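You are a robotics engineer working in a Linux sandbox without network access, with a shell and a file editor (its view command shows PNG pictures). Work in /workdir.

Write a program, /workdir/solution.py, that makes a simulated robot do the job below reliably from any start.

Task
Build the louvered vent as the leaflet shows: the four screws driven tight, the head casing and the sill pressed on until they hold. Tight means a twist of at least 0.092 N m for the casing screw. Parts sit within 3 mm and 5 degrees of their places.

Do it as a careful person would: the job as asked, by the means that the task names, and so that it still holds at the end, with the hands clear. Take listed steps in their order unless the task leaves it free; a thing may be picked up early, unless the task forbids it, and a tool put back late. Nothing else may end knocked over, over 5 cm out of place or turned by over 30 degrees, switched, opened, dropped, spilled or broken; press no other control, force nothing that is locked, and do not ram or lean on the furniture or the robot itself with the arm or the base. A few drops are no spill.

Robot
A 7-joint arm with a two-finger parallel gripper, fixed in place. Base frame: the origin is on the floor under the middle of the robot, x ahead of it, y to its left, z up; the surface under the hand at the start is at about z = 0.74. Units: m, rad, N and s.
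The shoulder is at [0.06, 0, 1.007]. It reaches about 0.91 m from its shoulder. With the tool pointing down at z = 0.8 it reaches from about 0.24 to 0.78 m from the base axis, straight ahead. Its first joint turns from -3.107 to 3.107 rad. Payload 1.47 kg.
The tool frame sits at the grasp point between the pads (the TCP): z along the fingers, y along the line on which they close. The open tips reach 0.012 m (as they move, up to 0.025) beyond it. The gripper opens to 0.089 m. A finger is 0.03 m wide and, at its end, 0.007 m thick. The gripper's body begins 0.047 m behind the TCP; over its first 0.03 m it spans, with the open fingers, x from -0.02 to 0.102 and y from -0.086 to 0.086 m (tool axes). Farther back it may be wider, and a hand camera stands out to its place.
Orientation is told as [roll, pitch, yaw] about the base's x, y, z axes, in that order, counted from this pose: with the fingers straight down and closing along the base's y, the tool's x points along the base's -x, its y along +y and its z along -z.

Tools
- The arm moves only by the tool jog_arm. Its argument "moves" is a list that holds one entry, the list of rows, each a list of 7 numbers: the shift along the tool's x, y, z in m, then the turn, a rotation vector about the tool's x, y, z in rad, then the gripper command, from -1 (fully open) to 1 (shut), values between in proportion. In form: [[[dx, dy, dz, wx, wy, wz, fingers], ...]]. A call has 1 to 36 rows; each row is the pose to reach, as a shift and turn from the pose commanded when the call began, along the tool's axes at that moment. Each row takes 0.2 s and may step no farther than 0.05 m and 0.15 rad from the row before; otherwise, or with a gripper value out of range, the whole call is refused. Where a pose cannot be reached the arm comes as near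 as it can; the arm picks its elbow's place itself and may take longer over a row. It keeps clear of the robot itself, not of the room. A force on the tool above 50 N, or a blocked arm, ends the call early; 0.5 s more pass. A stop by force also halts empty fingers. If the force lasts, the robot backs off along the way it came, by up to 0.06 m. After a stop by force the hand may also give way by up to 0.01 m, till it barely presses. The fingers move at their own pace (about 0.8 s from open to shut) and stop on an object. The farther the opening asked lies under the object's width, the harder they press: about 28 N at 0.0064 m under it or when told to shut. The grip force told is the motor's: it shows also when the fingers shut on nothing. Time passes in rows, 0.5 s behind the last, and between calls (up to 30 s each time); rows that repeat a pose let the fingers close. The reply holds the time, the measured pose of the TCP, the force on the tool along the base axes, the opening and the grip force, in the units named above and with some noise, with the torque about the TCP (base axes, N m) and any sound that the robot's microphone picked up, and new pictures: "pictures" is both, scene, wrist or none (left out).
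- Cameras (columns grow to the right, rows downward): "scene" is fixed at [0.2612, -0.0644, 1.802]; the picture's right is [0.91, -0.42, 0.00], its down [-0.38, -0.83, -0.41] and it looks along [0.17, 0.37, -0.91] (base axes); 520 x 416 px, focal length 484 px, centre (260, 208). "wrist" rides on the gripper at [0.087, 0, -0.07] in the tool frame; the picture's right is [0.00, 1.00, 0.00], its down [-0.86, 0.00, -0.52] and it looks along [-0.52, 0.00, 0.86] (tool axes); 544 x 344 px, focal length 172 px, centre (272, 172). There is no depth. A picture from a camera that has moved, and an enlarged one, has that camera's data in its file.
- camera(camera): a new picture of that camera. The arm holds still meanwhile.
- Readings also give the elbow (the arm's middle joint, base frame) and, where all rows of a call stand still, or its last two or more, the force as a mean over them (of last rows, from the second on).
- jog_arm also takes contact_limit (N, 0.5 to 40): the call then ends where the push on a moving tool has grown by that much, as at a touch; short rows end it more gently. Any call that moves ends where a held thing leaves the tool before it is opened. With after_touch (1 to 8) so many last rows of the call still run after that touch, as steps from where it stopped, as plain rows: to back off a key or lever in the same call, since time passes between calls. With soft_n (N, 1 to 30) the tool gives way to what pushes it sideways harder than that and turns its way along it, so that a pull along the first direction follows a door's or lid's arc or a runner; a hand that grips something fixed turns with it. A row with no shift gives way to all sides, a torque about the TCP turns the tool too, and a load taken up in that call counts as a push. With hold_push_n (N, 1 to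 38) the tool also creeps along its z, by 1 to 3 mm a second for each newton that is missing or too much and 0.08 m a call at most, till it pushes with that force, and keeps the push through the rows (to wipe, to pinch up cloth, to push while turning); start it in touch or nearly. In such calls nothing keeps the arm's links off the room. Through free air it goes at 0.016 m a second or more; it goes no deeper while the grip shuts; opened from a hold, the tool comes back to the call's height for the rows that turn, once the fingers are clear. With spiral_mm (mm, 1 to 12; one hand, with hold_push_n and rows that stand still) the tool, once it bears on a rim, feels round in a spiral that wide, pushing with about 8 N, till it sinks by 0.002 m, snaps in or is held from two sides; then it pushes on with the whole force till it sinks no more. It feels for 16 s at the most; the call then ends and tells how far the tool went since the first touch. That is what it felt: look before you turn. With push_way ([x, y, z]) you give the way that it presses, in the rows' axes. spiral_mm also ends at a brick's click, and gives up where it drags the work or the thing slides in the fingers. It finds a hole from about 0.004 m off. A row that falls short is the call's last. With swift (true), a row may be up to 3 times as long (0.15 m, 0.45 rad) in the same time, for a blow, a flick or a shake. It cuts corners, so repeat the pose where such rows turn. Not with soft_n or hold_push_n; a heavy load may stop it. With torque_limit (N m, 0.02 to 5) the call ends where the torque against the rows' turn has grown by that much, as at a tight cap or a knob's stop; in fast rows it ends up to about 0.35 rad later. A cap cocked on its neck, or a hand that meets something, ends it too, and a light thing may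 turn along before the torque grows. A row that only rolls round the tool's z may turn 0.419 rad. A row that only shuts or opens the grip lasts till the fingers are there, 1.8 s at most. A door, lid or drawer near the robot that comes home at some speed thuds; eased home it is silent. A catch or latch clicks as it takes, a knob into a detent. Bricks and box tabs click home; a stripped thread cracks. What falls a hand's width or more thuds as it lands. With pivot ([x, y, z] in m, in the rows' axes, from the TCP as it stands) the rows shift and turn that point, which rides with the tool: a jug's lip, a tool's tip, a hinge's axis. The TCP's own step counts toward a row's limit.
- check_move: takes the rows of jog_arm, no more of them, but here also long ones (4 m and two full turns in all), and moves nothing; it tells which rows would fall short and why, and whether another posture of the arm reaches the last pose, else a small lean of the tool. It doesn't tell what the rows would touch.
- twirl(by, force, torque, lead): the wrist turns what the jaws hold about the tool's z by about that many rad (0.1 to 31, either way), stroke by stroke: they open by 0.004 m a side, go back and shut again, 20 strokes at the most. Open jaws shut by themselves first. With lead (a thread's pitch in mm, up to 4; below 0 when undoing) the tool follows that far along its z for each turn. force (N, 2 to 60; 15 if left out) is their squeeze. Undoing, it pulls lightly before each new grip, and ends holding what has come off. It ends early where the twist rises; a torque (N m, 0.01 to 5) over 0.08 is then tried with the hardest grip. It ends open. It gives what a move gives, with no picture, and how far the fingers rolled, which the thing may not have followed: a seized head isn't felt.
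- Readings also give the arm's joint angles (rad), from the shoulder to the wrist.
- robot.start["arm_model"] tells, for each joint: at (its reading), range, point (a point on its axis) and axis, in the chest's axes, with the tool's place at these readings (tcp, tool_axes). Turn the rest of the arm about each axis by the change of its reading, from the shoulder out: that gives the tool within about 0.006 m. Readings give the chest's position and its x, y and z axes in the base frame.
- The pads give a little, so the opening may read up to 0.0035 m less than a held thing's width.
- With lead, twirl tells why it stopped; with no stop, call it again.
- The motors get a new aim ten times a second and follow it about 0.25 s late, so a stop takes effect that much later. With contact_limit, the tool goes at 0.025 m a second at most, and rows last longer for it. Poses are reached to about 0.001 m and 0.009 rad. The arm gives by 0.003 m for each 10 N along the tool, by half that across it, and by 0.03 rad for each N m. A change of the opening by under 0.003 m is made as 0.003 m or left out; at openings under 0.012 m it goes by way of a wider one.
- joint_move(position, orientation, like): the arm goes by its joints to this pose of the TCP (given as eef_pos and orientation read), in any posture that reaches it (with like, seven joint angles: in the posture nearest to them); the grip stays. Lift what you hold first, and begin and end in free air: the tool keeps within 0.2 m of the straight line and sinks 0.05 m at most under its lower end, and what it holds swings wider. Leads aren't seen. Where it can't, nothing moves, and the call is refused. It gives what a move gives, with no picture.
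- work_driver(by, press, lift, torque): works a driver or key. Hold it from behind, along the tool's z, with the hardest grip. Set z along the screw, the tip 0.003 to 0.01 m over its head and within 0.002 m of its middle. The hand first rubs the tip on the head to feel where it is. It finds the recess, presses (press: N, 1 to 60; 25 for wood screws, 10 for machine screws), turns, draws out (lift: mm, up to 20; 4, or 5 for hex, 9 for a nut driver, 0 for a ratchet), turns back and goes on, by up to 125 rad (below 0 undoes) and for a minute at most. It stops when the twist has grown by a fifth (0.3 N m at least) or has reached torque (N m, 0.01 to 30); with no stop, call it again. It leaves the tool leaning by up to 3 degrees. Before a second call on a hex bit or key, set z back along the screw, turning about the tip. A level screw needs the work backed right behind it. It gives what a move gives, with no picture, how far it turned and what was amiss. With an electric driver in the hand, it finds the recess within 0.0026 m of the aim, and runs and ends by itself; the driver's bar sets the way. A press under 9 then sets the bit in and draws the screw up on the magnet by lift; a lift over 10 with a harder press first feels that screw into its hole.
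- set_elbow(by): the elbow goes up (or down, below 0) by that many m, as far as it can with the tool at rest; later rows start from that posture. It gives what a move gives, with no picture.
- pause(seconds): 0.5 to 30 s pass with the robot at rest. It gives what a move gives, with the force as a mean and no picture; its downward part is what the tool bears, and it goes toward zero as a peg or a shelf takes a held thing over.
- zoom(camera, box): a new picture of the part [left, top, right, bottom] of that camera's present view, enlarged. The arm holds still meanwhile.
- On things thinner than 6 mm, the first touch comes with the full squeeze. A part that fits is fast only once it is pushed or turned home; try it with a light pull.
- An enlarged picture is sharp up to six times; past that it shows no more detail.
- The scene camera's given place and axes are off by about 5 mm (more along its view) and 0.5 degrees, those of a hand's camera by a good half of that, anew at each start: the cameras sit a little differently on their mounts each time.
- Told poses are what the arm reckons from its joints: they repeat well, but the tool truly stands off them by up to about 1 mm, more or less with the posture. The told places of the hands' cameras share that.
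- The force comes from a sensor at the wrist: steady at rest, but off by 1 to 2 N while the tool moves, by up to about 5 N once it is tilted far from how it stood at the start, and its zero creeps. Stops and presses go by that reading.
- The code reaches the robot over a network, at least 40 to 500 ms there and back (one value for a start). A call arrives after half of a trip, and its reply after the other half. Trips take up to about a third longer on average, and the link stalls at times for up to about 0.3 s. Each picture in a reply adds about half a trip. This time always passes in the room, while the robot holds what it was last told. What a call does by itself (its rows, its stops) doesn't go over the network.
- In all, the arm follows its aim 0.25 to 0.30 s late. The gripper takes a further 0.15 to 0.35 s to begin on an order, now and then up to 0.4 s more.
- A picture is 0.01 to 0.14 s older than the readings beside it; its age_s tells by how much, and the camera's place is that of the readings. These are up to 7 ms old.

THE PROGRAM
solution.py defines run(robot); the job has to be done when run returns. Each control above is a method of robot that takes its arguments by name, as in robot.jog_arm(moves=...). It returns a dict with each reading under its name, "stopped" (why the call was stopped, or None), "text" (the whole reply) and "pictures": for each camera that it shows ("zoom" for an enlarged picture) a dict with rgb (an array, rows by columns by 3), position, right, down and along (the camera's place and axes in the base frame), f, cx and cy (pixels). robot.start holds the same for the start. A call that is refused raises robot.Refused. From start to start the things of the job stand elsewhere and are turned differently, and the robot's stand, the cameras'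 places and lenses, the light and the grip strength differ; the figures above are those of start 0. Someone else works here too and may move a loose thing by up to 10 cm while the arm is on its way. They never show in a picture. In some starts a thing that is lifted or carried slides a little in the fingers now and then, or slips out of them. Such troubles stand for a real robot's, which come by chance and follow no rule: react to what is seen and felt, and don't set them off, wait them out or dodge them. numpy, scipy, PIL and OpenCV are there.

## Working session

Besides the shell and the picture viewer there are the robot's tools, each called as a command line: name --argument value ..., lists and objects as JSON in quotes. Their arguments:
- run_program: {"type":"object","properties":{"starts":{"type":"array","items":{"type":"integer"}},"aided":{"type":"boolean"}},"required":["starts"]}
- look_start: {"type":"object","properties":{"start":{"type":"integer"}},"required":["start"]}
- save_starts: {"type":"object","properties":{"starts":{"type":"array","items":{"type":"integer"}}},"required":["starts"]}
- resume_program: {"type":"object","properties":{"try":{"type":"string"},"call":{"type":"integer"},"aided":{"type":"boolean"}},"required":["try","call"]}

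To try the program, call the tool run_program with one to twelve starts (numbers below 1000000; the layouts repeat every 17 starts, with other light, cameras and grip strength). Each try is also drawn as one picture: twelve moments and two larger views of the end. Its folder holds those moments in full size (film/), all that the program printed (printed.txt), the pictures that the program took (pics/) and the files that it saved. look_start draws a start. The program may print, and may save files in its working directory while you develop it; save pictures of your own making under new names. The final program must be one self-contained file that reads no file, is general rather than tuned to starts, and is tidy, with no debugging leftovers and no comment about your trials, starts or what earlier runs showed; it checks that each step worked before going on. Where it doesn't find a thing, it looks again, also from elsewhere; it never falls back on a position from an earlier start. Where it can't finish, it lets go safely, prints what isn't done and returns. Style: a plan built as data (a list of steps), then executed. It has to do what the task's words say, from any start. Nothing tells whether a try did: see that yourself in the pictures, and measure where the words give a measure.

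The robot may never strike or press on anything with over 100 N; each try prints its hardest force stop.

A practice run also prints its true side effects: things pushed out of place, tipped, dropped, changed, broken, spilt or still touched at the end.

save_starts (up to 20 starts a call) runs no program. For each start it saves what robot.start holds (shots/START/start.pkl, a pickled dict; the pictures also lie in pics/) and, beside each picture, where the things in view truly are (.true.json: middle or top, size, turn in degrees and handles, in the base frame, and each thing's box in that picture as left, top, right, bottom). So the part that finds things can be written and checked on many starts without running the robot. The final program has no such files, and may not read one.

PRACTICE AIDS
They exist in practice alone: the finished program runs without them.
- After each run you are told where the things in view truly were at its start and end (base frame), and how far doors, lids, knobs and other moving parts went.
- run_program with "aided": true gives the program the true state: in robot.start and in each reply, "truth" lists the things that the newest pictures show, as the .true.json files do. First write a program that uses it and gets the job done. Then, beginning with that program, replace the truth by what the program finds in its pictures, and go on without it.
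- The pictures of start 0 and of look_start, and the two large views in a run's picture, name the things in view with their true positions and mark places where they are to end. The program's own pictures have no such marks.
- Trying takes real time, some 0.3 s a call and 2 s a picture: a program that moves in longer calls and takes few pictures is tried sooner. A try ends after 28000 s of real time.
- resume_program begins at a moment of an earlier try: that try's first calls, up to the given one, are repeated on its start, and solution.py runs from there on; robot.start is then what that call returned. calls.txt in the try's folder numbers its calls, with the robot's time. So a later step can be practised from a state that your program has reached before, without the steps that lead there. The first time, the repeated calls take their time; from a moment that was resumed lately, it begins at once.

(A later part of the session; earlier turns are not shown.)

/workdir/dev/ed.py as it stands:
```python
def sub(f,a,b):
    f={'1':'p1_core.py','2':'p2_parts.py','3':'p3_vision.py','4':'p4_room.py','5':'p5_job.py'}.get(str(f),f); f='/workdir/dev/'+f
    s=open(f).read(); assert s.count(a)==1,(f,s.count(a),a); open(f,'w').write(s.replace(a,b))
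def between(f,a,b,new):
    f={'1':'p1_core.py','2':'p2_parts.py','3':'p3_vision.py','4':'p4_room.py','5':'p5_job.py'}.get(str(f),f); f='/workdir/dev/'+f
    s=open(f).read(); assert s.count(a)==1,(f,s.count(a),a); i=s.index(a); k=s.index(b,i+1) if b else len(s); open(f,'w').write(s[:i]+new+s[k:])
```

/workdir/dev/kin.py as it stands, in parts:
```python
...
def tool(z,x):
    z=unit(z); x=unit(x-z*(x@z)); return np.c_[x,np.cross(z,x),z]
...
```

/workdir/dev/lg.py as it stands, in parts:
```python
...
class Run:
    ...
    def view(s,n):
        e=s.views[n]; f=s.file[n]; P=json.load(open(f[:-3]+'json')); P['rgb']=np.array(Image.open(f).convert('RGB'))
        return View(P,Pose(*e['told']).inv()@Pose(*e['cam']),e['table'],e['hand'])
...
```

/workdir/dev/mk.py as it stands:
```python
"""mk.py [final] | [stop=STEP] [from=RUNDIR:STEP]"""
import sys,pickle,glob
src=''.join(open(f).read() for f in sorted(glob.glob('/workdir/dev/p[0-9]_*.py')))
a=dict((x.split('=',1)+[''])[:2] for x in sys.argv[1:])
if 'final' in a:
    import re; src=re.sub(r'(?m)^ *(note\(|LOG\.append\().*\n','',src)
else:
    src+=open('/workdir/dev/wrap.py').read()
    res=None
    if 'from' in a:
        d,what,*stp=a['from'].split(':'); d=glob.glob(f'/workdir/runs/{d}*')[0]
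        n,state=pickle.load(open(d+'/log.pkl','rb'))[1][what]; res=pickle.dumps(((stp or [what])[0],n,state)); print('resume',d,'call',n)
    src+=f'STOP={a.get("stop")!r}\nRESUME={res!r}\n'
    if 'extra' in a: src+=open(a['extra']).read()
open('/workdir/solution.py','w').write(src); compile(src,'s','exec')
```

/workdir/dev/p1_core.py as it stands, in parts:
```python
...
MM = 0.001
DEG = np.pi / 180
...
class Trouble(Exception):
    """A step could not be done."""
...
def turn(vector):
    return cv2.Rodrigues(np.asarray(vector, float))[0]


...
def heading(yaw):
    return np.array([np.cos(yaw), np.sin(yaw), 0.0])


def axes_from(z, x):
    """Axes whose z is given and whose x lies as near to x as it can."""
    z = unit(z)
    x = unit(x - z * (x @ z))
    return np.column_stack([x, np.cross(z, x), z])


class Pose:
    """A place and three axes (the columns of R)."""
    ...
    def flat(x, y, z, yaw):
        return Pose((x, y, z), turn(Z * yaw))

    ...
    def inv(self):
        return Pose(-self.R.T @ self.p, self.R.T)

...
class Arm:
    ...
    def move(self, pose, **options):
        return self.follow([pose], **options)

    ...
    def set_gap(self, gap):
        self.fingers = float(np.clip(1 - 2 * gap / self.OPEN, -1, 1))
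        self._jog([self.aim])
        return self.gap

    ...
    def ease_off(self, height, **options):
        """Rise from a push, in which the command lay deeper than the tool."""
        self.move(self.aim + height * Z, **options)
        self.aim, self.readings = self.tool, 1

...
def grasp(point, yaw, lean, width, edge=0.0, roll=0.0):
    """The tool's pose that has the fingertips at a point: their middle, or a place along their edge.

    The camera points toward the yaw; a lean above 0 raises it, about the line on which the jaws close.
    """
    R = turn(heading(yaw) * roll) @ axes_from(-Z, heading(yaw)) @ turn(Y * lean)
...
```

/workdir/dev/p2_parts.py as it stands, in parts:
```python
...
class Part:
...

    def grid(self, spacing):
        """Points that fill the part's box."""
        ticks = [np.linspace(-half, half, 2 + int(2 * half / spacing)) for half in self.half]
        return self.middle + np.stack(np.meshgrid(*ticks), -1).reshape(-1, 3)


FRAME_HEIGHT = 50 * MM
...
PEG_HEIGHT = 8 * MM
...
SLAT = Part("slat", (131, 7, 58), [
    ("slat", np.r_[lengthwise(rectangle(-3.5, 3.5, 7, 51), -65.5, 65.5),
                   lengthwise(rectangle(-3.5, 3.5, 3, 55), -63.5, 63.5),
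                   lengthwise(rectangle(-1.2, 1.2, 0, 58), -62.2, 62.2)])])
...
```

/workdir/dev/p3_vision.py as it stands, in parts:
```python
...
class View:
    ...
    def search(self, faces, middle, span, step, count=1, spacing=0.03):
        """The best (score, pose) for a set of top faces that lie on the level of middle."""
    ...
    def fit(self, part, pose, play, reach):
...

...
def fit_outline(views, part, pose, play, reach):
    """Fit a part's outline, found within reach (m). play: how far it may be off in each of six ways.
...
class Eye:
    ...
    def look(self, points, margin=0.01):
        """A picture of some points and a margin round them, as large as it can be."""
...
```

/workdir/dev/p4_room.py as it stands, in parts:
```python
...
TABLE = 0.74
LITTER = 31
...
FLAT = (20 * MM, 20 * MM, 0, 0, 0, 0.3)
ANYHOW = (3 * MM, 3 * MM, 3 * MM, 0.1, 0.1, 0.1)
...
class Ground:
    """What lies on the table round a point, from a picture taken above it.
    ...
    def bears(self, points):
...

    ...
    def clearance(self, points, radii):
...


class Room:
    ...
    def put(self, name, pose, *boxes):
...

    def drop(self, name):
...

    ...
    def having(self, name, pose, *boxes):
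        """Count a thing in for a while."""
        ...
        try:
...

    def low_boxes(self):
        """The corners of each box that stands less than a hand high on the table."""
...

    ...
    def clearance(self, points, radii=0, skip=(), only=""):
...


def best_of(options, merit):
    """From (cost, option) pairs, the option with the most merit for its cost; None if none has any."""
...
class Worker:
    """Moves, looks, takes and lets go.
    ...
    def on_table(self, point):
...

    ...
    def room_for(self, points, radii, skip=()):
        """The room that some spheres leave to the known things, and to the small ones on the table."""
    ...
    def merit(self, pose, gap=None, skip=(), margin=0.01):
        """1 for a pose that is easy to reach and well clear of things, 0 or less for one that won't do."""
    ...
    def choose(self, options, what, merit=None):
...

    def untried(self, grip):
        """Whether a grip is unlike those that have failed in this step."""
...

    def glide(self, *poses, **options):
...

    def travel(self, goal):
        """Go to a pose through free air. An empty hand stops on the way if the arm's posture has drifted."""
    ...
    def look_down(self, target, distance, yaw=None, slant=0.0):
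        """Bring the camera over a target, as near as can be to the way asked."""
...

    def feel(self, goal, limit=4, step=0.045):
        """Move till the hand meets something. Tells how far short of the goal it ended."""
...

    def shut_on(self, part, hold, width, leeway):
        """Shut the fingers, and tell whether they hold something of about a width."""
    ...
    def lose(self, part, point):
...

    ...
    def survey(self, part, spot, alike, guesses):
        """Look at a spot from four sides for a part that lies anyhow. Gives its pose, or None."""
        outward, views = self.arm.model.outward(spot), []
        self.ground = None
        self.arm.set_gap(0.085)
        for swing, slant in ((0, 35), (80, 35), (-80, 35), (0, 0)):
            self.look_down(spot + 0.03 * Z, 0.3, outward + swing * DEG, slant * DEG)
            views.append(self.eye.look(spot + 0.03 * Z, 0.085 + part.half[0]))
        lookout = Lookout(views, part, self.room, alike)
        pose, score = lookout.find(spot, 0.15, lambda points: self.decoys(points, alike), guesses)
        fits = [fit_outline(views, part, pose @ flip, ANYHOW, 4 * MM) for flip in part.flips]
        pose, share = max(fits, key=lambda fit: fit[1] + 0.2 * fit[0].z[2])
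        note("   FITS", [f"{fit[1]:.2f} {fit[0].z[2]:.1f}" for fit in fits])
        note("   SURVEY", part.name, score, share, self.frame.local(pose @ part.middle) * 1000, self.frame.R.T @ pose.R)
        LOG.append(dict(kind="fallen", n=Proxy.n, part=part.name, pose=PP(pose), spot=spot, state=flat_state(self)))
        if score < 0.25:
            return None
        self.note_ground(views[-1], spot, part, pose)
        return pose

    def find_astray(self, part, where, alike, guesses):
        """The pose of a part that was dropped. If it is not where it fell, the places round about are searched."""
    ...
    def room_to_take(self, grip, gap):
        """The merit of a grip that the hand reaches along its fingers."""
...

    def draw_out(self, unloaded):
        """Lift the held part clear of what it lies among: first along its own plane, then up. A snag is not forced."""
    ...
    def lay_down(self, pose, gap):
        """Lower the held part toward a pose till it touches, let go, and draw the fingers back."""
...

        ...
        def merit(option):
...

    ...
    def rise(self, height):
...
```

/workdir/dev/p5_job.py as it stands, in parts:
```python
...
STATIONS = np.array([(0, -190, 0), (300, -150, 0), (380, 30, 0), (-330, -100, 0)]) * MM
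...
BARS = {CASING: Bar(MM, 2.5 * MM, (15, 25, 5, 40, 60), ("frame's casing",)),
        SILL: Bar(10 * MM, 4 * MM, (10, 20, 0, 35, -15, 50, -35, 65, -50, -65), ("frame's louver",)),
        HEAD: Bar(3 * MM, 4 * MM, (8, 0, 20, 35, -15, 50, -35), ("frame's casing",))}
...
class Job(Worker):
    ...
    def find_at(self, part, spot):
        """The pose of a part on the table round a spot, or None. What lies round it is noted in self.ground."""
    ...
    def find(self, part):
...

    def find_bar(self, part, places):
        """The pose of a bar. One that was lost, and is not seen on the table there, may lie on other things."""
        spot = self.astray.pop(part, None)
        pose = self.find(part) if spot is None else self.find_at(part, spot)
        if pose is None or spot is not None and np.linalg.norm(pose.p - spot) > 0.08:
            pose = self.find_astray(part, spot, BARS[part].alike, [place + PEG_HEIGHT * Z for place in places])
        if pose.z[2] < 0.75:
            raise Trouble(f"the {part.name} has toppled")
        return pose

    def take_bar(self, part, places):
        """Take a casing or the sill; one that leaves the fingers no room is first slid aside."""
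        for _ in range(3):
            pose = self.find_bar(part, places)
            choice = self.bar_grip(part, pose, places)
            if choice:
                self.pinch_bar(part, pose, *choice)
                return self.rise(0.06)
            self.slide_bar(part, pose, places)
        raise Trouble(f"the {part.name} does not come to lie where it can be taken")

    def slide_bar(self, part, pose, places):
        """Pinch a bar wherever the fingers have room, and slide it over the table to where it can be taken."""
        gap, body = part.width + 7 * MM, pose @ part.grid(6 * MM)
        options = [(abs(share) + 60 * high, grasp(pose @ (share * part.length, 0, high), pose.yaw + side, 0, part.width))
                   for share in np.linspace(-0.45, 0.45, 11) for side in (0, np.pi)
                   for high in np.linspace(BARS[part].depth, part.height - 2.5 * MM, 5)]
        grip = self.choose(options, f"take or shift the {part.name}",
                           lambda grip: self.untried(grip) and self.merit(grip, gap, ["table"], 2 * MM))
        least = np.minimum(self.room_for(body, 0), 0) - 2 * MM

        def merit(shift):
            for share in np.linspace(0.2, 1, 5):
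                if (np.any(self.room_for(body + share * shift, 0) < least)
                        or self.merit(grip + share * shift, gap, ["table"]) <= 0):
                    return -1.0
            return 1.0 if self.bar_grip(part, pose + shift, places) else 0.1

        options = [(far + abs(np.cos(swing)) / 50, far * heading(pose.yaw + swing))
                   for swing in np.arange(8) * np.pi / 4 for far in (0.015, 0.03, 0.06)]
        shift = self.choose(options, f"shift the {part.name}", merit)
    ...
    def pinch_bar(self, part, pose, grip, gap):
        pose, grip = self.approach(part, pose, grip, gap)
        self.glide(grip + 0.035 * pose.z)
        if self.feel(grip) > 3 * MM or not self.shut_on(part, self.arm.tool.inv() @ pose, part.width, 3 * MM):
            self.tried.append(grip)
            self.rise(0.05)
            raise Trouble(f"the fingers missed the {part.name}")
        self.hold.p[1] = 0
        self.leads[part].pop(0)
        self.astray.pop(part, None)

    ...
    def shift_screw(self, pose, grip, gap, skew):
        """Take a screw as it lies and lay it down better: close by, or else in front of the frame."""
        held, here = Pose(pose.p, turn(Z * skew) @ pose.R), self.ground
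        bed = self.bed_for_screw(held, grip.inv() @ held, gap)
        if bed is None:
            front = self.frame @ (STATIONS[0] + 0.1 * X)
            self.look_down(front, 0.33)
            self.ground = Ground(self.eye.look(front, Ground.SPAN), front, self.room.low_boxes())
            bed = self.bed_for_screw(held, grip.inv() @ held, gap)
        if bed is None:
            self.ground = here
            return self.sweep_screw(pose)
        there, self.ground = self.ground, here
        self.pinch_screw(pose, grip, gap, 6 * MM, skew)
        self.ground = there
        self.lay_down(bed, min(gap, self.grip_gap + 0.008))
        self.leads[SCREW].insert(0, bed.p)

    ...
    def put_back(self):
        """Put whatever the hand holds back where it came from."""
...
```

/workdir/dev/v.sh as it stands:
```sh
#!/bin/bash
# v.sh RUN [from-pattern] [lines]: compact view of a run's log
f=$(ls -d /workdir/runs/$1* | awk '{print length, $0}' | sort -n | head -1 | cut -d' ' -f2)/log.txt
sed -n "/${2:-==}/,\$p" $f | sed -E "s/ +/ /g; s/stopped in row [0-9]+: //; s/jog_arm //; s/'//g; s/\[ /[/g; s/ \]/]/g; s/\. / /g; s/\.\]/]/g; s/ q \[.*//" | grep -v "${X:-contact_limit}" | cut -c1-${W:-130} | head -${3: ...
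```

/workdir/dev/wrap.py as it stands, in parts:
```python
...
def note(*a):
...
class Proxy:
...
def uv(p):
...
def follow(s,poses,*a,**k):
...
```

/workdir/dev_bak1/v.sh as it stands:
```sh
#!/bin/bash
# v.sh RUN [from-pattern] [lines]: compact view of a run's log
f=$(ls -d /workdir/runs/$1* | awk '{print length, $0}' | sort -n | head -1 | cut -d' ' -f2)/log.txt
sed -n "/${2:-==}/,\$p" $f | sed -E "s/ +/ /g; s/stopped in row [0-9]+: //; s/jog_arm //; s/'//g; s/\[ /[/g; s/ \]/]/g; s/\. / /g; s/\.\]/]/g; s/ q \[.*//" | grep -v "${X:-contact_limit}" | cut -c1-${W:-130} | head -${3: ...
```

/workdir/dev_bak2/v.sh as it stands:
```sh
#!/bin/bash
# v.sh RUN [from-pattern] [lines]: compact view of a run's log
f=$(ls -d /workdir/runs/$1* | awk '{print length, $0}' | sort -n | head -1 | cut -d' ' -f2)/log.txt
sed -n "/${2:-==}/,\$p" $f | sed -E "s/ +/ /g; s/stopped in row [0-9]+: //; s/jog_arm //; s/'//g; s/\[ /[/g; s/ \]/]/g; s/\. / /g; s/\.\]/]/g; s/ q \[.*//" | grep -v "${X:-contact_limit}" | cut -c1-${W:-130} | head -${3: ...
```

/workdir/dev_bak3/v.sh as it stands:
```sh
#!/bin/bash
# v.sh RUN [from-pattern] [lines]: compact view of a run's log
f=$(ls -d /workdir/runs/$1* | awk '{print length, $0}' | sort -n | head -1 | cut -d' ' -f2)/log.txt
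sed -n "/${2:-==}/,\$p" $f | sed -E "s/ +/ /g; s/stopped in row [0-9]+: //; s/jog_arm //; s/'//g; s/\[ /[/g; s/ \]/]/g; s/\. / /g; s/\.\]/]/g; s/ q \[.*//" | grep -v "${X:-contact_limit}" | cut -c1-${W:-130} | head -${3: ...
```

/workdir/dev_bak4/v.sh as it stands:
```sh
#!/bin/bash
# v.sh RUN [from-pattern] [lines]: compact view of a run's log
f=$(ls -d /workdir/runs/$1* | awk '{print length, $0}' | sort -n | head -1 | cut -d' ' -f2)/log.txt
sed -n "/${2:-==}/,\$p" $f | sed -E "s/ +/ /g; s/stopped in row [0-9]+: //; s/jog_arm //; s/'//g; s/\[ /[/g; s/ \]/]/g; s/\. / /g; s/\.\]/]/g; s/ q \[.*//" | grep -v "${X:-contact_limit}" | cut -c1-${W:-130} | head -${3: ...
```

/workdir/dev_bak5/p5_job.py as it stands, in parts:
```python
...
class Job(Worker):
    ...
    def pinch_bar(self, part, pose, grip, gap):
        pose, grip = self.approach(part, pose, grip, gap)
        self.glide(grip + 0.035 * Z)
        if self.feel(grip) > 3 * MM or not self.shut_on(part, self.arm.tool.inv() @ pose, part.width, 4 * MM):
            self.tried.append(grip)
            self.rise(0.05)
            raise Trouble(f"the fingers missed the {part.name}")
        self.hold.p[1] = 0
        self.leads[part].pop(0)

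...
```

```bash
cd /workdir/dev; cat > e_.py <<'EOF'
from ed import *
between(5,'''    def find_bar(''','''    def take_bar''','''    def find_bar(self, part, places):
        """The pose of a bar on the table. One that was lost may have to be fetched, and rolled onto its foot."""
        spot = self.astray.pop(part, None)
        if spot is None:
            return self.find(part)
        pose = self.tries < 2 and self.find_at(part, spot)
        if pose and np.linalg.norm(pose.p - spot) < 0.08:
            self.astray[part] = spot
            return pose
        for _ in range(6):
            pose = self.find_astray(part, spot, BARS[part].alike, [place + PEG_HEIGHT * Z for place in places])
            rests = (pose @ part.corners)[:, 2].min() < self.table + 4 * MM and abs(pose.x[2]) < 0.03
            if rests and pose.z[2] > 0.98:
                return Pose.flat(*self.on_table(pose.p), pose.yaw)
            if not (rests and self.roll_bar(part, pose)):
                self.fetch_bar(part, pose)
            spot = self.astray[part]
        raise Trouble(f"the {part.name} does not come to lie on its foot")

    def ground_in_front(self, u=0):
        """Look at the table in front of the frame."""
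        front = self.frame @ (STATIONS[0] + u * X)
        self.look_down(front, 0.33)
        return Ground(self.eye.look(front, Ground.SPAN), front, self.room.low_boxes())

    def fetch_bar(self, part, pose):
        """Take a bar however it lies, and lay it on the free table in front of the frame."""
        level = Pose(pose @ part.middle, axes_from(Z - pose.x * pose.x[2], pose.x)) @ Pose(-part.middle)
        gap, here, front = np.hypot(part.width, part.height) + 0.012, self.ground, self.ground_in_front()
        beds = [(abs(u) + abs(v + 0.19), self.frame @ Pose.flat(u, v, 0, np.pi * (pose.x @ self.frame.x < 0)))
                for u in (0, 0.04, -0.04) for v in np.linspace(-0.25, -0.13, 7)]
        bed = self.choose(beds, f"lay the {part.name} down",
                          lambda bed: front.bears(bed @ part.bulk) and min(1, front.clearance(bed @ part.bulk, 0) / 0.05))
        options = [(abs(x) + 20 * high, level @ grasp((x, 0, high), side, 0, part.width))
                   for x in np.linspace(-0.06, 0.06, 7) for side in (0, np.pi)
                   for high in np.linspace(2 * MM, part.height - 6 * MM, 5)]
        self.ground = here
        grip = self.choose(options, f"fetch the {part.name}", lambda grip: self.untried(grip) and min(
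            self.room_to_take(grip, gap), self.merit(bed @ level.inv() @ grip, gap, ["table", "litter"])))
        self.tried.append(grip)
        self.arm.set_gap(gap)
        with self.room.having("stray", pose, part.box):
            self.travel(grip - 0.04 * grip.z)
        self.feel(grip, 3)
        unloaded = self.arm.force
        if not self.shut_on(part, self.arm.tool.inv() @ level, gap / 2, gap / 2 - 0.01):
            self.rise(0.04)
            raise Trouble(f"the fingers missed the {part.name}")
        self.draw_out(unloaded)
        self.ground = front
        self.source = bed, front
        self.put_back()

    def roll_bar(self, part, pose):
        """Roll a bar a quarter turn toward its foot, with the fingertips on its upper face. Tells if there was room."""
        corners, middle, options = pose @ part.corners, pose @ part.middle, []
        height = corners[:, 2].max() - self.table
        for side, about in product((1, -1), (0, np.pi)):
            way = side * heading(pose.yaw + np.pi / 2)
            edge = self.on_table(middle + ((corners - middle) @ way).max() * way)
            arc = [grasp(edge + turn(np.cross(Z, way) * angle) @ ((height - MM) * Z - 9 * MM * way) + 7 * MM * way,
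                         pose.yaw + about, 0, 0) for angle in np.linspace(0, 66 * DEG, 23)]
            if pose.z @ way < 0.5 and min(self.room_for(pose @ part.bulk + 0.04 * way, 3 * MM, ["table"])) > 0:
                options.append((0, (arc, way)))
        choice = best_of(options, lambda option: min(self.merit(tool, MM, ["table"]) for tool in option[0][::11]))
        if choice:
            arc, way = choice
            self.arm.set_gap(0)
            self.travel(arc[0] + 0.02 * Z)
            higher = self.feel(arc[0] - 4 * MM * Z, 2, 2 * MM) - 5 * MM
            self.arm.follow([tool + higher * Z for tool in arc], contact_limit=15)
            note("   ROLL", higher * 1000, self.arm.force, self.arm.reply["stopped"])
            self.arm.move(self.arm.aim + 0.015 * way + 8 * MM * Z)
            self.arm.ease_off(0.04)
            self.astray[part] = self.on_table(middle + height * way)
        return bool(choice)

''')
sub(5,'''            front = self.frame @ (STATIONS[0] + 0.1 * X)
            self.look_down(front, 0.33)
            self.ground = Ground(self.eye.look(front, Ground.SPAN), front, self.room.low_boxes())
''','''            self.ground = self.ground_in_front(0.1)
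''')
sub(5,'''        self.glide(grip + 0.035 * pose.z)''','''        self.glide(grip + 0.035 * Z)''')
sub(4,'''        fits = [fit_outline(views, part, pose @ flip, ANYHOW, 4 * MM) for flip in part.flips]
        pose, share = max(fits, key=lambda fit: fit[1] + 0.2 * fit[0].z[2])
''','''        ways = part.restings(pose, self.table) if part is not SLAT and (pose @ part.middle)[2] < self.table + 0.022 else []
        fits = [fit_outline(views, part, way, ANYHOW, 4 * MM) for way in (pose, *ways)]
        pose, share = max(fits, key=lambda fit: fit[1] + 0.04 * fit[0].z[2])
''')
sub(2,'''    def grid(self, spacing):''','''    def restings(self, pose, table):
        """The poses in which the part may rest on the table, along the line on which it lies."""
        x, y, _ = pose @ self.middle
        return [Pose.flat(x, y, table + self.half[2 - quarter % 2], pose.yaw + about)
                @ Pose(R=turn(X * quarter * np.pi / 2)) @ Pose(-self.middle)
                for quarter in range(4) for about in (0, np.pi)]

    def grid(self, spacing):''')
EOF
python3 e_.py; cat x_d.py > x_p.py; echo 'DROPS={"sill":0.8}' >> x_p.py; python3 mk.py "from=066_start61:set the sill on:sill" extra=x_p.py
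```

```text
resume /workdir/runs/066_start61 call 534
```

resume_program --try "066_start61" --call 534

```text
start 61: the program ran to its end; ended at 1142 s after 125 calls; force stops 0; side effects: none; picture: runs/072_start61/film.png
truly, at the start (base frame, m): louver slat middle [0.126, 0.479, 0.774], turned 45.0 degrees; louver slat middle [0.146, 0.499, 0.774], turned 45.0 degrees; louver slat middle [0.166, 0.519, 0.774], turned 45.0 degrees; louver slat middle [0.185, 0.539, 0.774], turned 45.0 degrees; louver slat middle [0.205, 0.559, 0.774], turned 45.0 degrees; louver slat middle [0.225, 0.578, 0.774], turned 45.0 degrees; louver slat middle [0.245, 0.598, 0.774], turned 45.0 degrees; louver slat middle [0.265, 0.618, 0.774], turned 45.0 degrees; louver slat middle [0.284, 0.638, 0.774], turned 45.0 degrees; side casing middle [0.333, 0.217, 0.746], turned -48.0 degrees; side casing middle [0.36, 0.293, 0.746], turned -39.0 degrees; head casing middle [0.551, 0.13, 0.755], turned -66.0 degrees; dark sill middle [0.629, 0.05, 0.753], turned -49.0 degrees; casing screw middle [0.609, 0.256, 0.743], turned 42.0 degrees; casing screw middle [0.541, -0.053, 0.743], turned -178.0 degrees; electric cross screwdriver middle [0.758, 0.249, 0.899], turned -65.0 degrees
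truly, at the end (base frame, m): louver slat middle [0.384, 0.472, 0.767], turned -45.0 degrees; louver slat middle [0.543, 0.314, 0.767], turned -45.0 degrees; louver slat middle [0.523, 0.334, 0.767], turned -45.0 degrees; louver slat middle [0.503, 0.354, 0.767], turned -45.0 degrees; louver slat middle [0.483, 0.373, 0.767], turned -45.0 degrees; louver slat middle [0.464, 0.394, 0.767], turned -45.0 degrees; louver slat middle [0.443, 0.413, 0.767], turned -45.0 degrees; louver slat middle [0.423, 0.432, 0.767], turned -45.0 degrees; louver slat middle [0.404, 0.453, 0.767], turned -45.0 degrees; side casing middle [0.411, 0.341, 0.796], turned -45.0 degrees; side casing middle [0.515, 0.446, 0.796], turned -45.0 degrees; head casing middle [0.58, 0.276, 0.805], turned -45.0 degrees; dark sill middle [0.353, 0.503, 0.804], turned 135.0 degrees; vent frame middle [0.463, 0.393, 0.769], turned -45.0 degrees; electric cross screwdriver middle [0.757, 0.249, 0.899], turned -55.0 degrees; way bar (green end pushed in: it drives in; red: o middle [0.754, 0.247, 0.848], slid to 0.005 (shut -0.005, open 0.005)
truly, parts that move: way bar (green end pushed in: it drives in; red: o slides from -5 (shut) to 5 (open) mm: 5 at the start, 5 to 5 on the way, 5 at the end
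[544] sill: the sill is no longer seen where it was
[564] sill: the sill slipped out of the fingers
[659] The vent is built.
```

```bash
cd /workdir/dev; X="fit\|search\|contact_l\|UNWIND\|FOLLOW\|^ \[" W=170 ./v.sh 072 "== sill" 50
```

```text
[534] == sill t None
[544] PRINT sill: the sill is no longer seen where it was
[557] feel short 0.0 tcp [357.9 -159.9 34.6]
[558] shut sill True 22.8 tool z [-0 0 -100]
[564] DROPPED sill 0.8 [-85.6 -28.2 90.3]
[564] PRINT sill: the sill slipped out of the fingers
[580] FITS [0.27 -0.8]
[580] SURVEY sill 0.6014397797864125 0.2703691427418004 [-93 -29.4 77] [[0.8 0.5 -0.5]
[585] feel short -0.2 tcp [-92 -29.3 89.9]
[586] shut sill True 22.8 tool z [-7 -6 -100]
[586] draw out [0 0 3] 0.0015 [0.2 0.2 0.6]
[587] feel short 0.4 tcp [-91.7 -29.3 92.7]
[588] feel short -0.2 tcp [-91.6 -28.2 168.3]
[590] feel short 8.5 tcp [0.2 -190.3 31.9]
[604] FITS [0.87 1.0, 0.87 1.0, 0.87 1.0, 0.67 -0.0, 0.56 -0.0, 0.66 -1.0, 0.66 -1.0, 0.56 -0.0, 0.67 -0.0]
[604] SURVEY sill 1.0822617817352889 0.8657951570567121 [5.8 -190 11.3] [[1 0 -0]
[609] feel short -0.5 tcp [16 -189.9 34.1]
[610] shut sill True 22.8 tool z [0 -0 -100]
[614] feel short 9.2 tcp [-155.6 10.2 91.3]
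[618] {hold_push_n: 10, spiral_mm: 4} stop: it sank and bears again, or is held from two sides; the commanded pose is now the measured one [] F [0.2, -1.3, -0.7] M [0.04,
[618] SPIRAL 2.1000182816359736 [0.3 -0.4 2.1]
[623] feel short 8.5 tcp [-156.1 0.7 102.5]
[624] {hold_push_n: 24} stop: [heard: snap] F [-6.0, -11.9, 24.0] M [-0.17, 0.13, 0.0] gap 0.0 z 0.8433
[624] press 0.4701366451092207 True -0.0009296903772055831
[625] == head casing t 1094.9
[637] feel short -0.2 tcp [250.7 -115.2 26]
[638] shut head casing True 41.2 tool z [-0 -0 -100]
[642] feel short 14.7 tcp [164.8 9.2 88.7]
[650] {hold_push_n: 10, spiral_mm: 4} stop: it sank and bears again, or is held from two sides; the commanded pose is now the measured one [] F [0.3, -1.2, -0.5] M [0.09,
[650] SPIRAL 1.1999999999999789 [0.6 -0.5 1.2]
[656] feel short 8.4 tcp [156 0.5 105.4]
[657] {hold_push_n: 24} stop: [heard: snap] F [-10.7, -5.6, 23.9] M [-0.14, 0.38, -0.01] gap 0.0 z 0.8465
[657] press 0.377787175381044 True -0.0007296903772056051
[658] == stand clear t 1139.3
[659] PRINT The vent is built.
```

```bash
cd /workdir/dev; cat > x_t.py <<'EOF'
# deliberate toppling for practice
_tv=Worker.travel
def tv(s,goal):
    f=TOPPLE.get(STATE['what'])
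    if s.part and f is not None:
        del TOPPLE[STATE['what']]
        u,v,h,roll,yaw=f
        pose=s.frame@Pose.flat(u*MM,v*MM,h*MM,yaw*DEG)
        ways=[pose@flip for flip in s.part.flips[:2]]
        pose=max(ways,key=lambda p:s.merit(p@Pose(R=turn(X*roll*DEG))@s.hold.inv(),skip=['litter']))
        _tv(s,pose@s.hold.inv()+0.03*Z); s.arm.glide([pose@Pose(R=turn(X*roll*DEG))@s.hold.inv()])
        s.arm.set_gap(0.085); s.arm.move(s.arm.aim-0.05*s.arm.aim.z); s.arm.move(Pose(s.arm.aim.p+0.05*Z,(pose@s.hold.inv()).R)); s.arm.set_gap(0); s.arm.aim=s.arm.tool
        part,s.part=s.part,None; s.lose(part,pose.p); raise Trouble('toppled on purpose')
    _tv(s,goal)
Worker.travel=tv
_sv=Worker.survey
def sv(s,part,*a):
    r=_sv(s,part,*a); note('TRUE',[(uv(np.array(t['centre'])).round(),t['yaw'],t['tilt']) for t in Proxy.truth or [] if part.name in t['name']], r and np.round(s.frame.R.T@r.z,1)); return r
Worker.survey=sv
EOF
cp x_t.py x_p.py; echo 'TOPPLE={"sill":(120,-180,70,58,20),"head casing":(60,-190,90,62,-15)}' >> x_p.py; python3 mk.py "from=066_start61:set the sill on:sill" extra=x_p.py
```

```text
resume /workdir/runs/066_start61 call 534
```

resume_program --try "066_start61" --call 534 --aided true

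```text
start 61: the program ran to its end; ended at 1114 s after 117 calls; force stops 1, the hardest at 63 N; side effects: none; picture: runs/073_start61/film.png
truly, at the start (base frame, m): louver slat middle [0.126, 0.479, 0.774], turned 45.0 degrees; louver slat middle [0.146, 0.499, 0.774], turned 45.0 degrees; louver slat middle [0.166, 0.519, 0.774], turned 45.0 degrees; louver slat middle [0.185, 0.539, 0.774], turned 45.0 degrees; louver slat middle [0.205, 0.559, 0.774], turned 45.0 degrees; louver slat middle [0.225, 0.578, 0.774], turned 45.0 degrees; louver slat middle [0.245, 0.598, 0.774], turned 45.0 degrees; louver slat middle [0.265, 0.618, 0.774], turned 45.0 degrees; louver slat middle [0.284, 0.638, 0.774], turned 45.0 degrees; side casing middle [0.333, 0.217, 0.746], turned -48.0 degrees; side casing middle [0.36, 0.293, 0.746], turned -39.0 degrees; head casing middle [0.551, 0.13, 0.755], turned -66.0 degrees; dark sill middle [0.629, 0.05, 0.753], turned -49.0 degrees; casing screw middle [0.609, 0.256, 0.743], turned 42.0 degrees; casing screw middle [0.541, -0.053, 0.743], turned -178.0 degrees; electric cross screwdriver middle [0.758, 0.249, 0.899], turned -65.0 degrees
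truly, at the end (base frame, m): louver slat middle [0.384, 0.473, 0.767], turned -45.0 degrees; louver slat middle [0.542, 0.314, 0.767], turned -45.0 degrees; louver slat middle [0.522, 0.334, 0.767], turned -45.0 degrees; louver slat middle [0.503, 0.354, 0.767], turned -45.0 degrees; louver slat middle [0.483, 0.373, 0.767], turned -45.0 degrees; louver slat middle [0.464, 0.394, 0.767], turned -45.0 degrees; louver slat middle [0.443, 0.413, 0.767], turned -45.0 degrees; louver slat middle [0.423, 0.433, 0.767], turned -45.0 degrees; louver slat middle [0.404, 0.453, 0.767], turned -45.0 degrees; side casing middle [0.411, 0.341, 0.796], turned -45.0 degrees; side casing middle [0.515, 0.446, 0.796], turned -45.0 degrees; head casing middle [0.58, 0.276, 0.805], turned -45.0 degrees; dark sill middle [0.353, 0.504, 0.804], turned -45.0 degrees; casing screw middle [0.337, 0.415, 0.793], turned 29.0 degrees; casing screw middle [0.59, 0.371, 0.793], turned -107.0 degrees; vent frame middle [0.463, 0.393, 0.769], turned -45.0 degrees
truly, parts that move: way bar (green end pushed in: it drives in; red: o slides from -5 (shut) to 5 (open) mm: 5 at the start, 5 to 5 on the way, 5 at the end
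[557] sill: toppled on purpose
[608] head casing: toppled on purpose
[651] The vent is built.
```

```bash
cd /workdir/dev; X="fit\|search\|contact_l\|UNWIND\|FOLLOW\|^ \[\|TRUTH\|hold_push" W=170 ./v.sh 073 "== sill" 70
```

```text
[534] == sill t None
[546] feel short -0.4 tcp [357.4 -160.5 34.2]
[547] shut sill True 23.2 tool z [0 0 -100]
[557] PRINT sill: toppled on purpose
[567] feel short -0.2 tcp [115.4 -172.4 34.4]
[568] shut sill True 22.8 tool z [0 -0 -100]
[574] feel short 9.6 tcp [-156.2 9.7 92]
[578] SPIRAL 1.5999587260272508 [1 -0.4 1.6]
[584] feel short 8.3 tcp [-156.1 0.4 102.3]
[585] press 0.2672146478311065 True -0.0008296903772055941
[586] == head casing t 996.5
[598] feel short -0.6 tcp [251.7 -116.8 25.6]
[599] shut head casing True 41.2 tool z [-0 -0 -100]
[606] {} stop: the force on the tool passed its limit at 63 N (the readings are from after the stop); the commanded pose is now the measured one [] F [-10.0, -8.3, 0.2] M
[608] PRINT head casing: toppled on purpose
[626] FITS [0.29 -1.0, 0.57 1.0, 0.92 1.0, 0.17 0.1, 0.20 -0.1, 0.27 -1.0, 0.33 -1.0, 0.16 -0.2, 0.49 0.0]
[626] SURVEY head casing 1.0524106868936902 0.9167062241800293 [58.8 -195.9 12.1] [[-1 -0.2 0]
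[626] TRUE [(array([59., -198., 13]), -147.0, 0)] [0 0 1]
[631] feel short 0.6 tcp [67.1 -196.3 26.8]
[632] shut head casing True 41.2 tool z [0 0 -100]
[638] feel short 9.0 tcp [165.9 8 83.8]
[647] feel short 8.7 tcp [156.2 0.6 105.7]
[648] press 0.669655335870831 True -0.0005296903772056272
[649] == stand clear t 1110.5
[651] PRINT The vent is built.
```

```bash
cd /workdir/dev; cat > x_t.py <<'EOF'
# deliberate toppling for practice
_tv=Worker.travel
def tv(s,goal):
    f=TOPPLE.get(STATE['what'])
    if s.part and f is not None:
        del TOPPLE[STATE['what']]
        u,v,n,yaw=f; part=s.part
        pose=s.frame@Pose.flat(u*MM,v*MM,0,yaw*DEG)
        s.room.drop('litter'); s.ground=None
        pose=max([pose@flip for flip in s.part.flips[:2]],key=lambda p:s.merit(p@s.hold.inv(),skip=['table']))
        s.lay_down(pose,part.width+0.012)
        for k in range(n):
            if k: pose=s.find_astray(part,s.astray[part],('x',),[]); pose=pose@part.flips[2] if k==1 else pose
            note('TOPPLE',s.roll_bar(part,pose))
        s.room.put('litter', Pose(TABLE * Z), (-2000, 2000, -2000, 2000, -500, LITTER))
        s.lose(part,s.astray[part]); raise Trouble('toppled on purpose')
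    _tv(s,goal)
Worker.travel=tv
_sv=Worker.survey
def sv(s,part,*a):
    r=_sv(s,part,*a); note('TRUE',[(uv(np.array(t['centre'])).round(),t['yaw'],t['tilt']) for t in Proxy.truth or [] if part.name in t['name']], r and np.round(s.frame.R.T@r.z,1)); return r
Worker.survey=sv
EOF
cp x_t.py x_p.py; echo 'TOPPLE={"sill":(60,-190,1,20),"head casing":(40,-190,1,-15)}' >> x_p.py; python3 mk.py "from=066_start61:set the sill on:sill" extra=x_p.py
```

```text
resume /workdir/runs/066_start61 call 534
```

resume_program --try "066_start61" --call 534 --aided true

```text
start 61: the program ran to its end; ended at 1084 s after 115 calls; force stops 0; side effects: none; picture: runs/074_start61/film.png
truly, at the start (base frame, m): louver slat middle [0.126, 0.479, 0.774], turned 45.0 degrees; louver slat middle [0.146, 0.499, 0.774], turned 45.0 degrees; louver slat middle [0.166, 0.519, 0.774], turned 45.0 degrees; louver slat middle [0.185, 0.539, 0.774], turned 45.0 degrees; louver slat middle [0.205, 0.559, 0.774], turned 45.0 degrees; louver slat middle [0.225, 0.578, 0.774], turned 45.0 degrees; louver slat middle [0.245, 0.598, 0.774], turned 45.0 degrees; louver slat middle [0.265, 0.618, 0.774], turned 45.0 degrees; louver slat middle [0.284, 0.638, 0.774], turned 45.0 degrees; side casing middle [0.333, 0.217, 0.746], turned -48.0 degrees; side casing middle [0.36, 0.293, 0.746], turned -39.0 degrees; head casing middle [0.551, 0.13, 0.755], turned -66.0 degrees; dark sill middle [0.629, 0.05, 0.753], turned -49.0 degrees; casing screw middle [0.609, 0.256, 0.743], turned 42.0 degrees; casing screw middle [0.541, -0.053, 0.743], turned -178.0 degrees; electric cross screwdriver middle [0.758, 0.249, 0.899], turned -65.0 degrees
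truly, at the end (base frame, m): louver slat middle [0.384, 0.473, 0.767], turned -45.0 degrees; louver slat middle [0.543, 0.314, 0.767], turned -45.0 degrees; louver slat middle [0.523, 0.334, 0.767], turned -45.0 degrees; louver slat middle [0.503, 0.353, 0.767], turned -45.0 degrees; louver slat middle [0.483, 0.373, 0.767], turned -45.0 degrees; louver slat middle [0.464, 0.394, 0.767], turned -45.0 degrees; louver slat middle [0.443, 0.413, 0.767], turned -45.0 degrees; louver slat middle [0.423, 0.432, 0.767], turned -45.0 degrees; louver slat middle [0.404, 0.453, 0.767], turned -45.0 degrees; side casing middle [0.411, 0.341, 0.796], turned -45.0 degrees; side casing middle [0.516, 0.445, 0.796], turned -45.0 degrees; head casing middle [0.58, 0.276, 0.805], turned -45.0 degrees; dark sill middle [0.353, 0.503, 0.804], turned 135.0 degrees; casing screw middle [0.337, 0.415, 0.793], turned 29.0 degrees; casing screw middle [0.59, 0.371, 0.793], turned -107.0 degrees; vent frame middle [0.463, 0.393, 0.769], turned -45.0 degrees
truly, parts that move: way bar (green end pushed in: it drives in; red: o slides from -5 (shut) to 5 (open) mm: 5 at the start, 5 to 5 on the way, 5 at the end
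[560] sill: toppled on purpose
[615] head casing: toppled on purpose
[649] The vent is built.
```

```bash
cd /workdir/dev; X="fit\|search\|contact_l\|UNWIND\|FOLLOW\|^ \[\|TRUTH\|hold_push\|SURVEY" W=150 ./v.sh 074 "== sill" 70
```

```text
[534] == sill t None
[546] feel short 1.1 tcp [358.4 -159.7 35.7]
[547] shut sill True 23.2 tool z [-0 0 -100]
[552] feel short 2.5 tcp [93.2 -177.5 35.2]
[557] feel short 3.4 tcp [57.2 -180.8 50.4]
[558] ROLL -1.628220422383815 [-0.3 0 -1] None
[560] TOPPLE True
[560] PRINT sill: toppled on purpose
[570] feel short -0.8 tcp [68.5 -184 33.8]
[571] shut sill True 23.2 tool z [0 0 -100]
[577] feel short 9.6 tcp [-155.8 10.3 91.4]
[581] SPIRAL 2.1999999999999797 [1.1 -1.1 2.2]
[587] feel short 8.3 tcp [-155.9 0.5 102.3]
[588] press 0.2727991599515162 True -0.0006296903772056162
[589] == head casing t 994.5
[601] feel short 0.0 tcp [251.3 -115.5 26.2]
[602] shut head casing True 41.2 tool z [0 0 -100]
[607] feel short 2.8 tcp [32.2 -186.5 26]
[612] feel short 3.6 tcp [44.4 -170.9 53.6]
[613] ROLL -1.4265688815930277 [-0.2 -0.5 -1.2] None
[615] TOPPLE True
[615] PRINT head casing: toppled on purpose
[626] feel short 0.0 tcp [32.6 -186.6 26.2]
[627] shut head casing True 41.2 tool z [-0 -0 -100]
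[633] feel short 15.8 tcp [165.1 8.8 90]
[645] feel short 8.6 tcp [156 0.9 105.6]
[646] press 0.5763023725633056 True -0.0008296903772055941
[647] == stand clear t 1079.5
[649] PRINT The vent is built.
```

```bash
cd /workdir/dev; cat > x_r.py <<'EOF'
def roll(s,part,pose,way,d,push,end,n):
    corners=pose@part.corners; middle=pose@part.middle
    edge=s.on_table(middle+((corners-middle)@way).max()*way)
    arm=(corners[:,2].max()-s.table)*Z-d*MM*way
    path=[edge+turn(np.cross(Z,way)*a*DEG)@arm+7*MM*way for a in np.linspace(0,end,n)]
    yaw=s.choose([(0,pose.yaw),(0,pose.yaw+np.pi)],'roll',lambda yaw:s.merit(grasp(path[0],yaw,0,0),MM,['table','litter']))
    poses=[grasp(p,yaw,0,0) for p in path]
    s.arm.set_gap(0)
    s.travel(poses[0]+0.02*Z)
    short=s.feel(poses[0]-5*MM*Z,2,2*MM)-5*MM
    s.arm.follow([p+short*Z for p in poses[1:]],hold_push_n=push)
    r=(round(short*1000,1),s.arm.force,round((s.arm.tool.p-poses[-1].p)[2]*1000,1))
    s.arm.move(s.arm.aim+0.012*way+0.004*Z)
    s.arm.ease_off(0.04)
    return r
def fe(s,part,u,yaws):
    places=[s.frame@Pose.flat(u*MM,0,FRAME_HEIGHT,y*DEG) for y in yaws]
    s.take_bar(part,places)
    pose=s.frame@Pose.flat(0,-0.19,0,0); s.room.drop('litter'); s.ground=None
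    pose=max([pose@flip for flip in s.part.flips[:2]],key=lambda p:s.merit(p@s.hold.inv(),skip=['table']))
    s.lay_down(pose,part.width+0.012); spot=pose.p; last=None
    for var in VARS+[None]:
        s.arm.set_gap(0.085); s.look_down(spot,0.3); view=s.eye.look(spot,0.15)
        t=[t for t in Proxy.truth if 'sill' in t['name']][0]
        note('RESULT',last,'->',t['tilt'],uv(np.array(t['centre'])).round())
        if var is None: break
        flat=view.search(part.faces,spot,0.15,3*MM)[0][1]; flat=view.fit(part,flat,FLAT,9*MM)[0]
        pose=part.restings(flat,s.table)[2*int(round(t['tilt']/90))]; spot=s.on_table(pose@part.middle)
        way=heading(pose.yaw+np.pi/2); way=way*np.sign(way@(s.frame@(0,-0.19,0)-spot))
        last=(var,t['tilt'],uv(spot).round()[:2],roll(s,part,pose,way,*var))
    raise SystemExit
VARS=[(9,3,55,20)]*4+[(13,4,55,20)]*4+[(6,4,50,20)]*4+[(9,4,55,8)]*4
PLAN=[(p[0],fe,*p[2:]) if p[0]=='sill' else p for p in PLAN]
EOF
python3 mk.py "from=066_start61:set the sill on:sill" extra=x_r.py
```

```text
resume /workdir/runs/066_start61 call 534
```

resume_program --try "066_start61" --call 534 --aided true

```text
start 61: the program ran to its end; ended at 1301 s after 181 calls; force stops 0; side effects: none; picture: runs/075_start61/film.png
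truly, at the start (base frame, m): louver slat middle [0.126, 0.479, 0.774], turned 45.0 degrees; louver slat middle [0.146, 0.499, 0.774], turned 45.0 degrees; louver slat middle [0.166, 0.519, 0.774], turned 45.0 degrees; louver slat middle [0.185, 0.539, 0.774], turned 45.0 degrees; louver slat middle [0.205, 0.559, 0.774], turned 45.0 degrees; louver slat middle [0.225, 0.578, 0.774], turned 45.0 degrees; louver slat middle [0.245, 0.598, 0.774], turned 45.0 degrees; louver slat middle [0.265, 0.618, 0.774], turned 45.0 degrees; louver slat middle [0.284, 0.638, 0.774], turned 45.0 degrees; side casing middle [0.333, 0.217, 0.746], turned -48.0 degrees; side casing middle [0.36, 0.293, 0.746], turned -39.0 degrees; head casing middle [0.551, 0.13, 0.755], turned -66.0 degrees; dark sill middle [0.629, 0.05, 0.753], turned -49.0 degrees; casing screw middle [0.609, 0.256, 0.743], turned 42.0 degrees; casing screw middle [0.541, -0.053, 0.743], turned -178.0 degrees; electric cross screwdriver middle [0.758, 0.249, 0.899], turned -65.0 degrees
truly, at the end (base frame, m): louver slat middle [0.384, 0.472, 0.767], turned -45.0 degrees; louver slat middle [0.542, 0.314, 0.767], turned -45.0 degrees; louver slat middle [0.522, 0.333, 0.767], turned -45.0 degrees; louver slat middle [0.502, 0.353, 0.767], turned -45.0 degrees; louver slat middle [0.482, 0.373, 0.767], turned -45.0 degrees; louver slat middle [0.463, 0.393, 0.767], turned -45.0 degrees; louver slat middle [0.443, 0.413, 0.767], turned -45.0 degrees; louver slat middle [0.423, 0.432, 0.767], turned -45.0 degrees; louver slat middle [0.404, 0.453, 0.767], turned -45.0 degrees; side casing middle [0.41, 0.341, 0.796], turned -45.0 degrees; side casing middle [0.515, 0.445, 0.796], turned -45.0 degrees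; head casing middle [0.551, 0.13, 0.755], turned -66.0 degrees; dark sill middle [0.367, 0.298, 0.751], turned 46.0 degrees; casing screw middle [0.336, 0.415, 0.793], turned 29.0 degrees; casing screw middle [0.485, 0.266, 0.793], turned 14.0 degrees; vent frame middle [0.463, 0.393, 0.769], turned -45.0 degrees
truly, parts that move: way bar (green end pushed in: it drives in; red: o slides from -5 (shut) to 5 (open) mm: 5 at the start, 5 to 5 on the way, 5 at the end
[715] exit
```

```bash
cd /workdir/dev; grep -E "RESULT|PRINT" /workdir/runs/075*/log.txt | sed -E 's/array//g; s/np.float64//g; s/ +/ /g' | cut -c1-170
```

```text
[558] RESULT None -> 0 [ 2. -190. 11.]
[568] RESULT ((9, 3, 55, 20), 0, ([ 1., -190.]), ((-1.3), ([-0.2, 0. , -0.8]), (-6.3))) -> 90 [ 1. -202. 9.]
[577] RESULT ((9, 3, 55, 20), 90, ([ -1., -202.]), ((-1.7), ([-0.2, -0.2, -1.3]), (-5.7))) -> 90 [ 1. -205. 9.]
[587] RESULT ((9, 3, 55, 20), 90, ([ -1., -203.]), ((-1.6), ([-0.4, -0.4, -1.7]), (-14.7))) -> 90 [ 2. -209. 9.]
[596] RESULT ((9, 3, 55, 20), 90, ([ -1., -208.]), ((-1.5), ([-0.3, -0.5, -1.3]), (-13.5))) -> 90 [ 2. -214. 9.]
[606] RESULT ((13, 4, 55, 20), 90, ([ -0., -213.]), ((-1.6), ([-1. , -1.3, 3.4]), (-2.2))) -> 90 [ 0. -180. 9.]
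[616] RESULT ((13, 4, 55, 20), 90, ([ -3., -179.]), ((-1.3), ([ 0.2, -0.4, -1.1]), (-12.1))) -> 90 [ 0. -175. 9.]
[626] RESULT ((13, 4, 55, 20), 90, ([ 2., -173.]), ((-1.6), ([ 0.1, -0.6, -1.4]), (-18.2))) -> 90 [ 0. -171. 9.]
[636] RESULT ((13, 4, 55, 20), 90, ([ 2., -169.]), ((-1.6), ([ 0. , -0.7, -1.1]), (-17.2))) -> 90 [ -0. -164. 9.]
[645] RESULT ((6, 4, 50, 20), 90, ([ 2., -163.]), ((-3.6), ([0.9, 2.1, 4.3]), (-21.1))) -> 90 [ 0. -163. 9.]
[656] RESULT ((6, 4, 50, 20), 90, ([ -2., -162.]), ((-2.8), ([ 0. , -0.6, -0.9]), (-19.5))) -> 90 [ -0. -154. 9.]
[665] RESULT ((6, 4, 50, 20), 90, ([ -2., -154.]), ((-3.3), ([1.7, 1.7, 5.3]), (-20.8))) -> 90 [ 0. -154. 9.]
[675] RESULT ((6, 4, 50, 20), 90, ([ -2., -154.]), ((-2.7), ([1.5, 1.3, 3.7]), (-21.0))) -> 90 [ 0. -154. 9.]
[685] RESULT ((9, 4, 55, 8), 90, ([ 2., -152.]), ((-1.5), ([-0.4, -0.4, -1. ]), (-10.6))) -> 90 [ 0. -148. 9.]
[695] RESULT ((9, 4, 55, 8), 90, ([ -2., -147.]), ((-1.4), ([-0.3, -0.8, -0.8]), (-11.1))) -> 90 [ 0. -144. 9.]
[705] RESULT ((9, 4, 55, 8), 90, ([ -2., -142.]), ((-1.5), ([-0.2, -0.6, -1. ]), (-10.0))) -> 90 [ -0. -142. 9.]
[715] RESULT ((9, 4, 55, 8), 90, ([ 2., -141.]), ((-1.5), ([-0.3, -0.5, -1.1]), (-10.7))) -> 90 [ -0. -136. 9.]
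[715] PRINT exit
```

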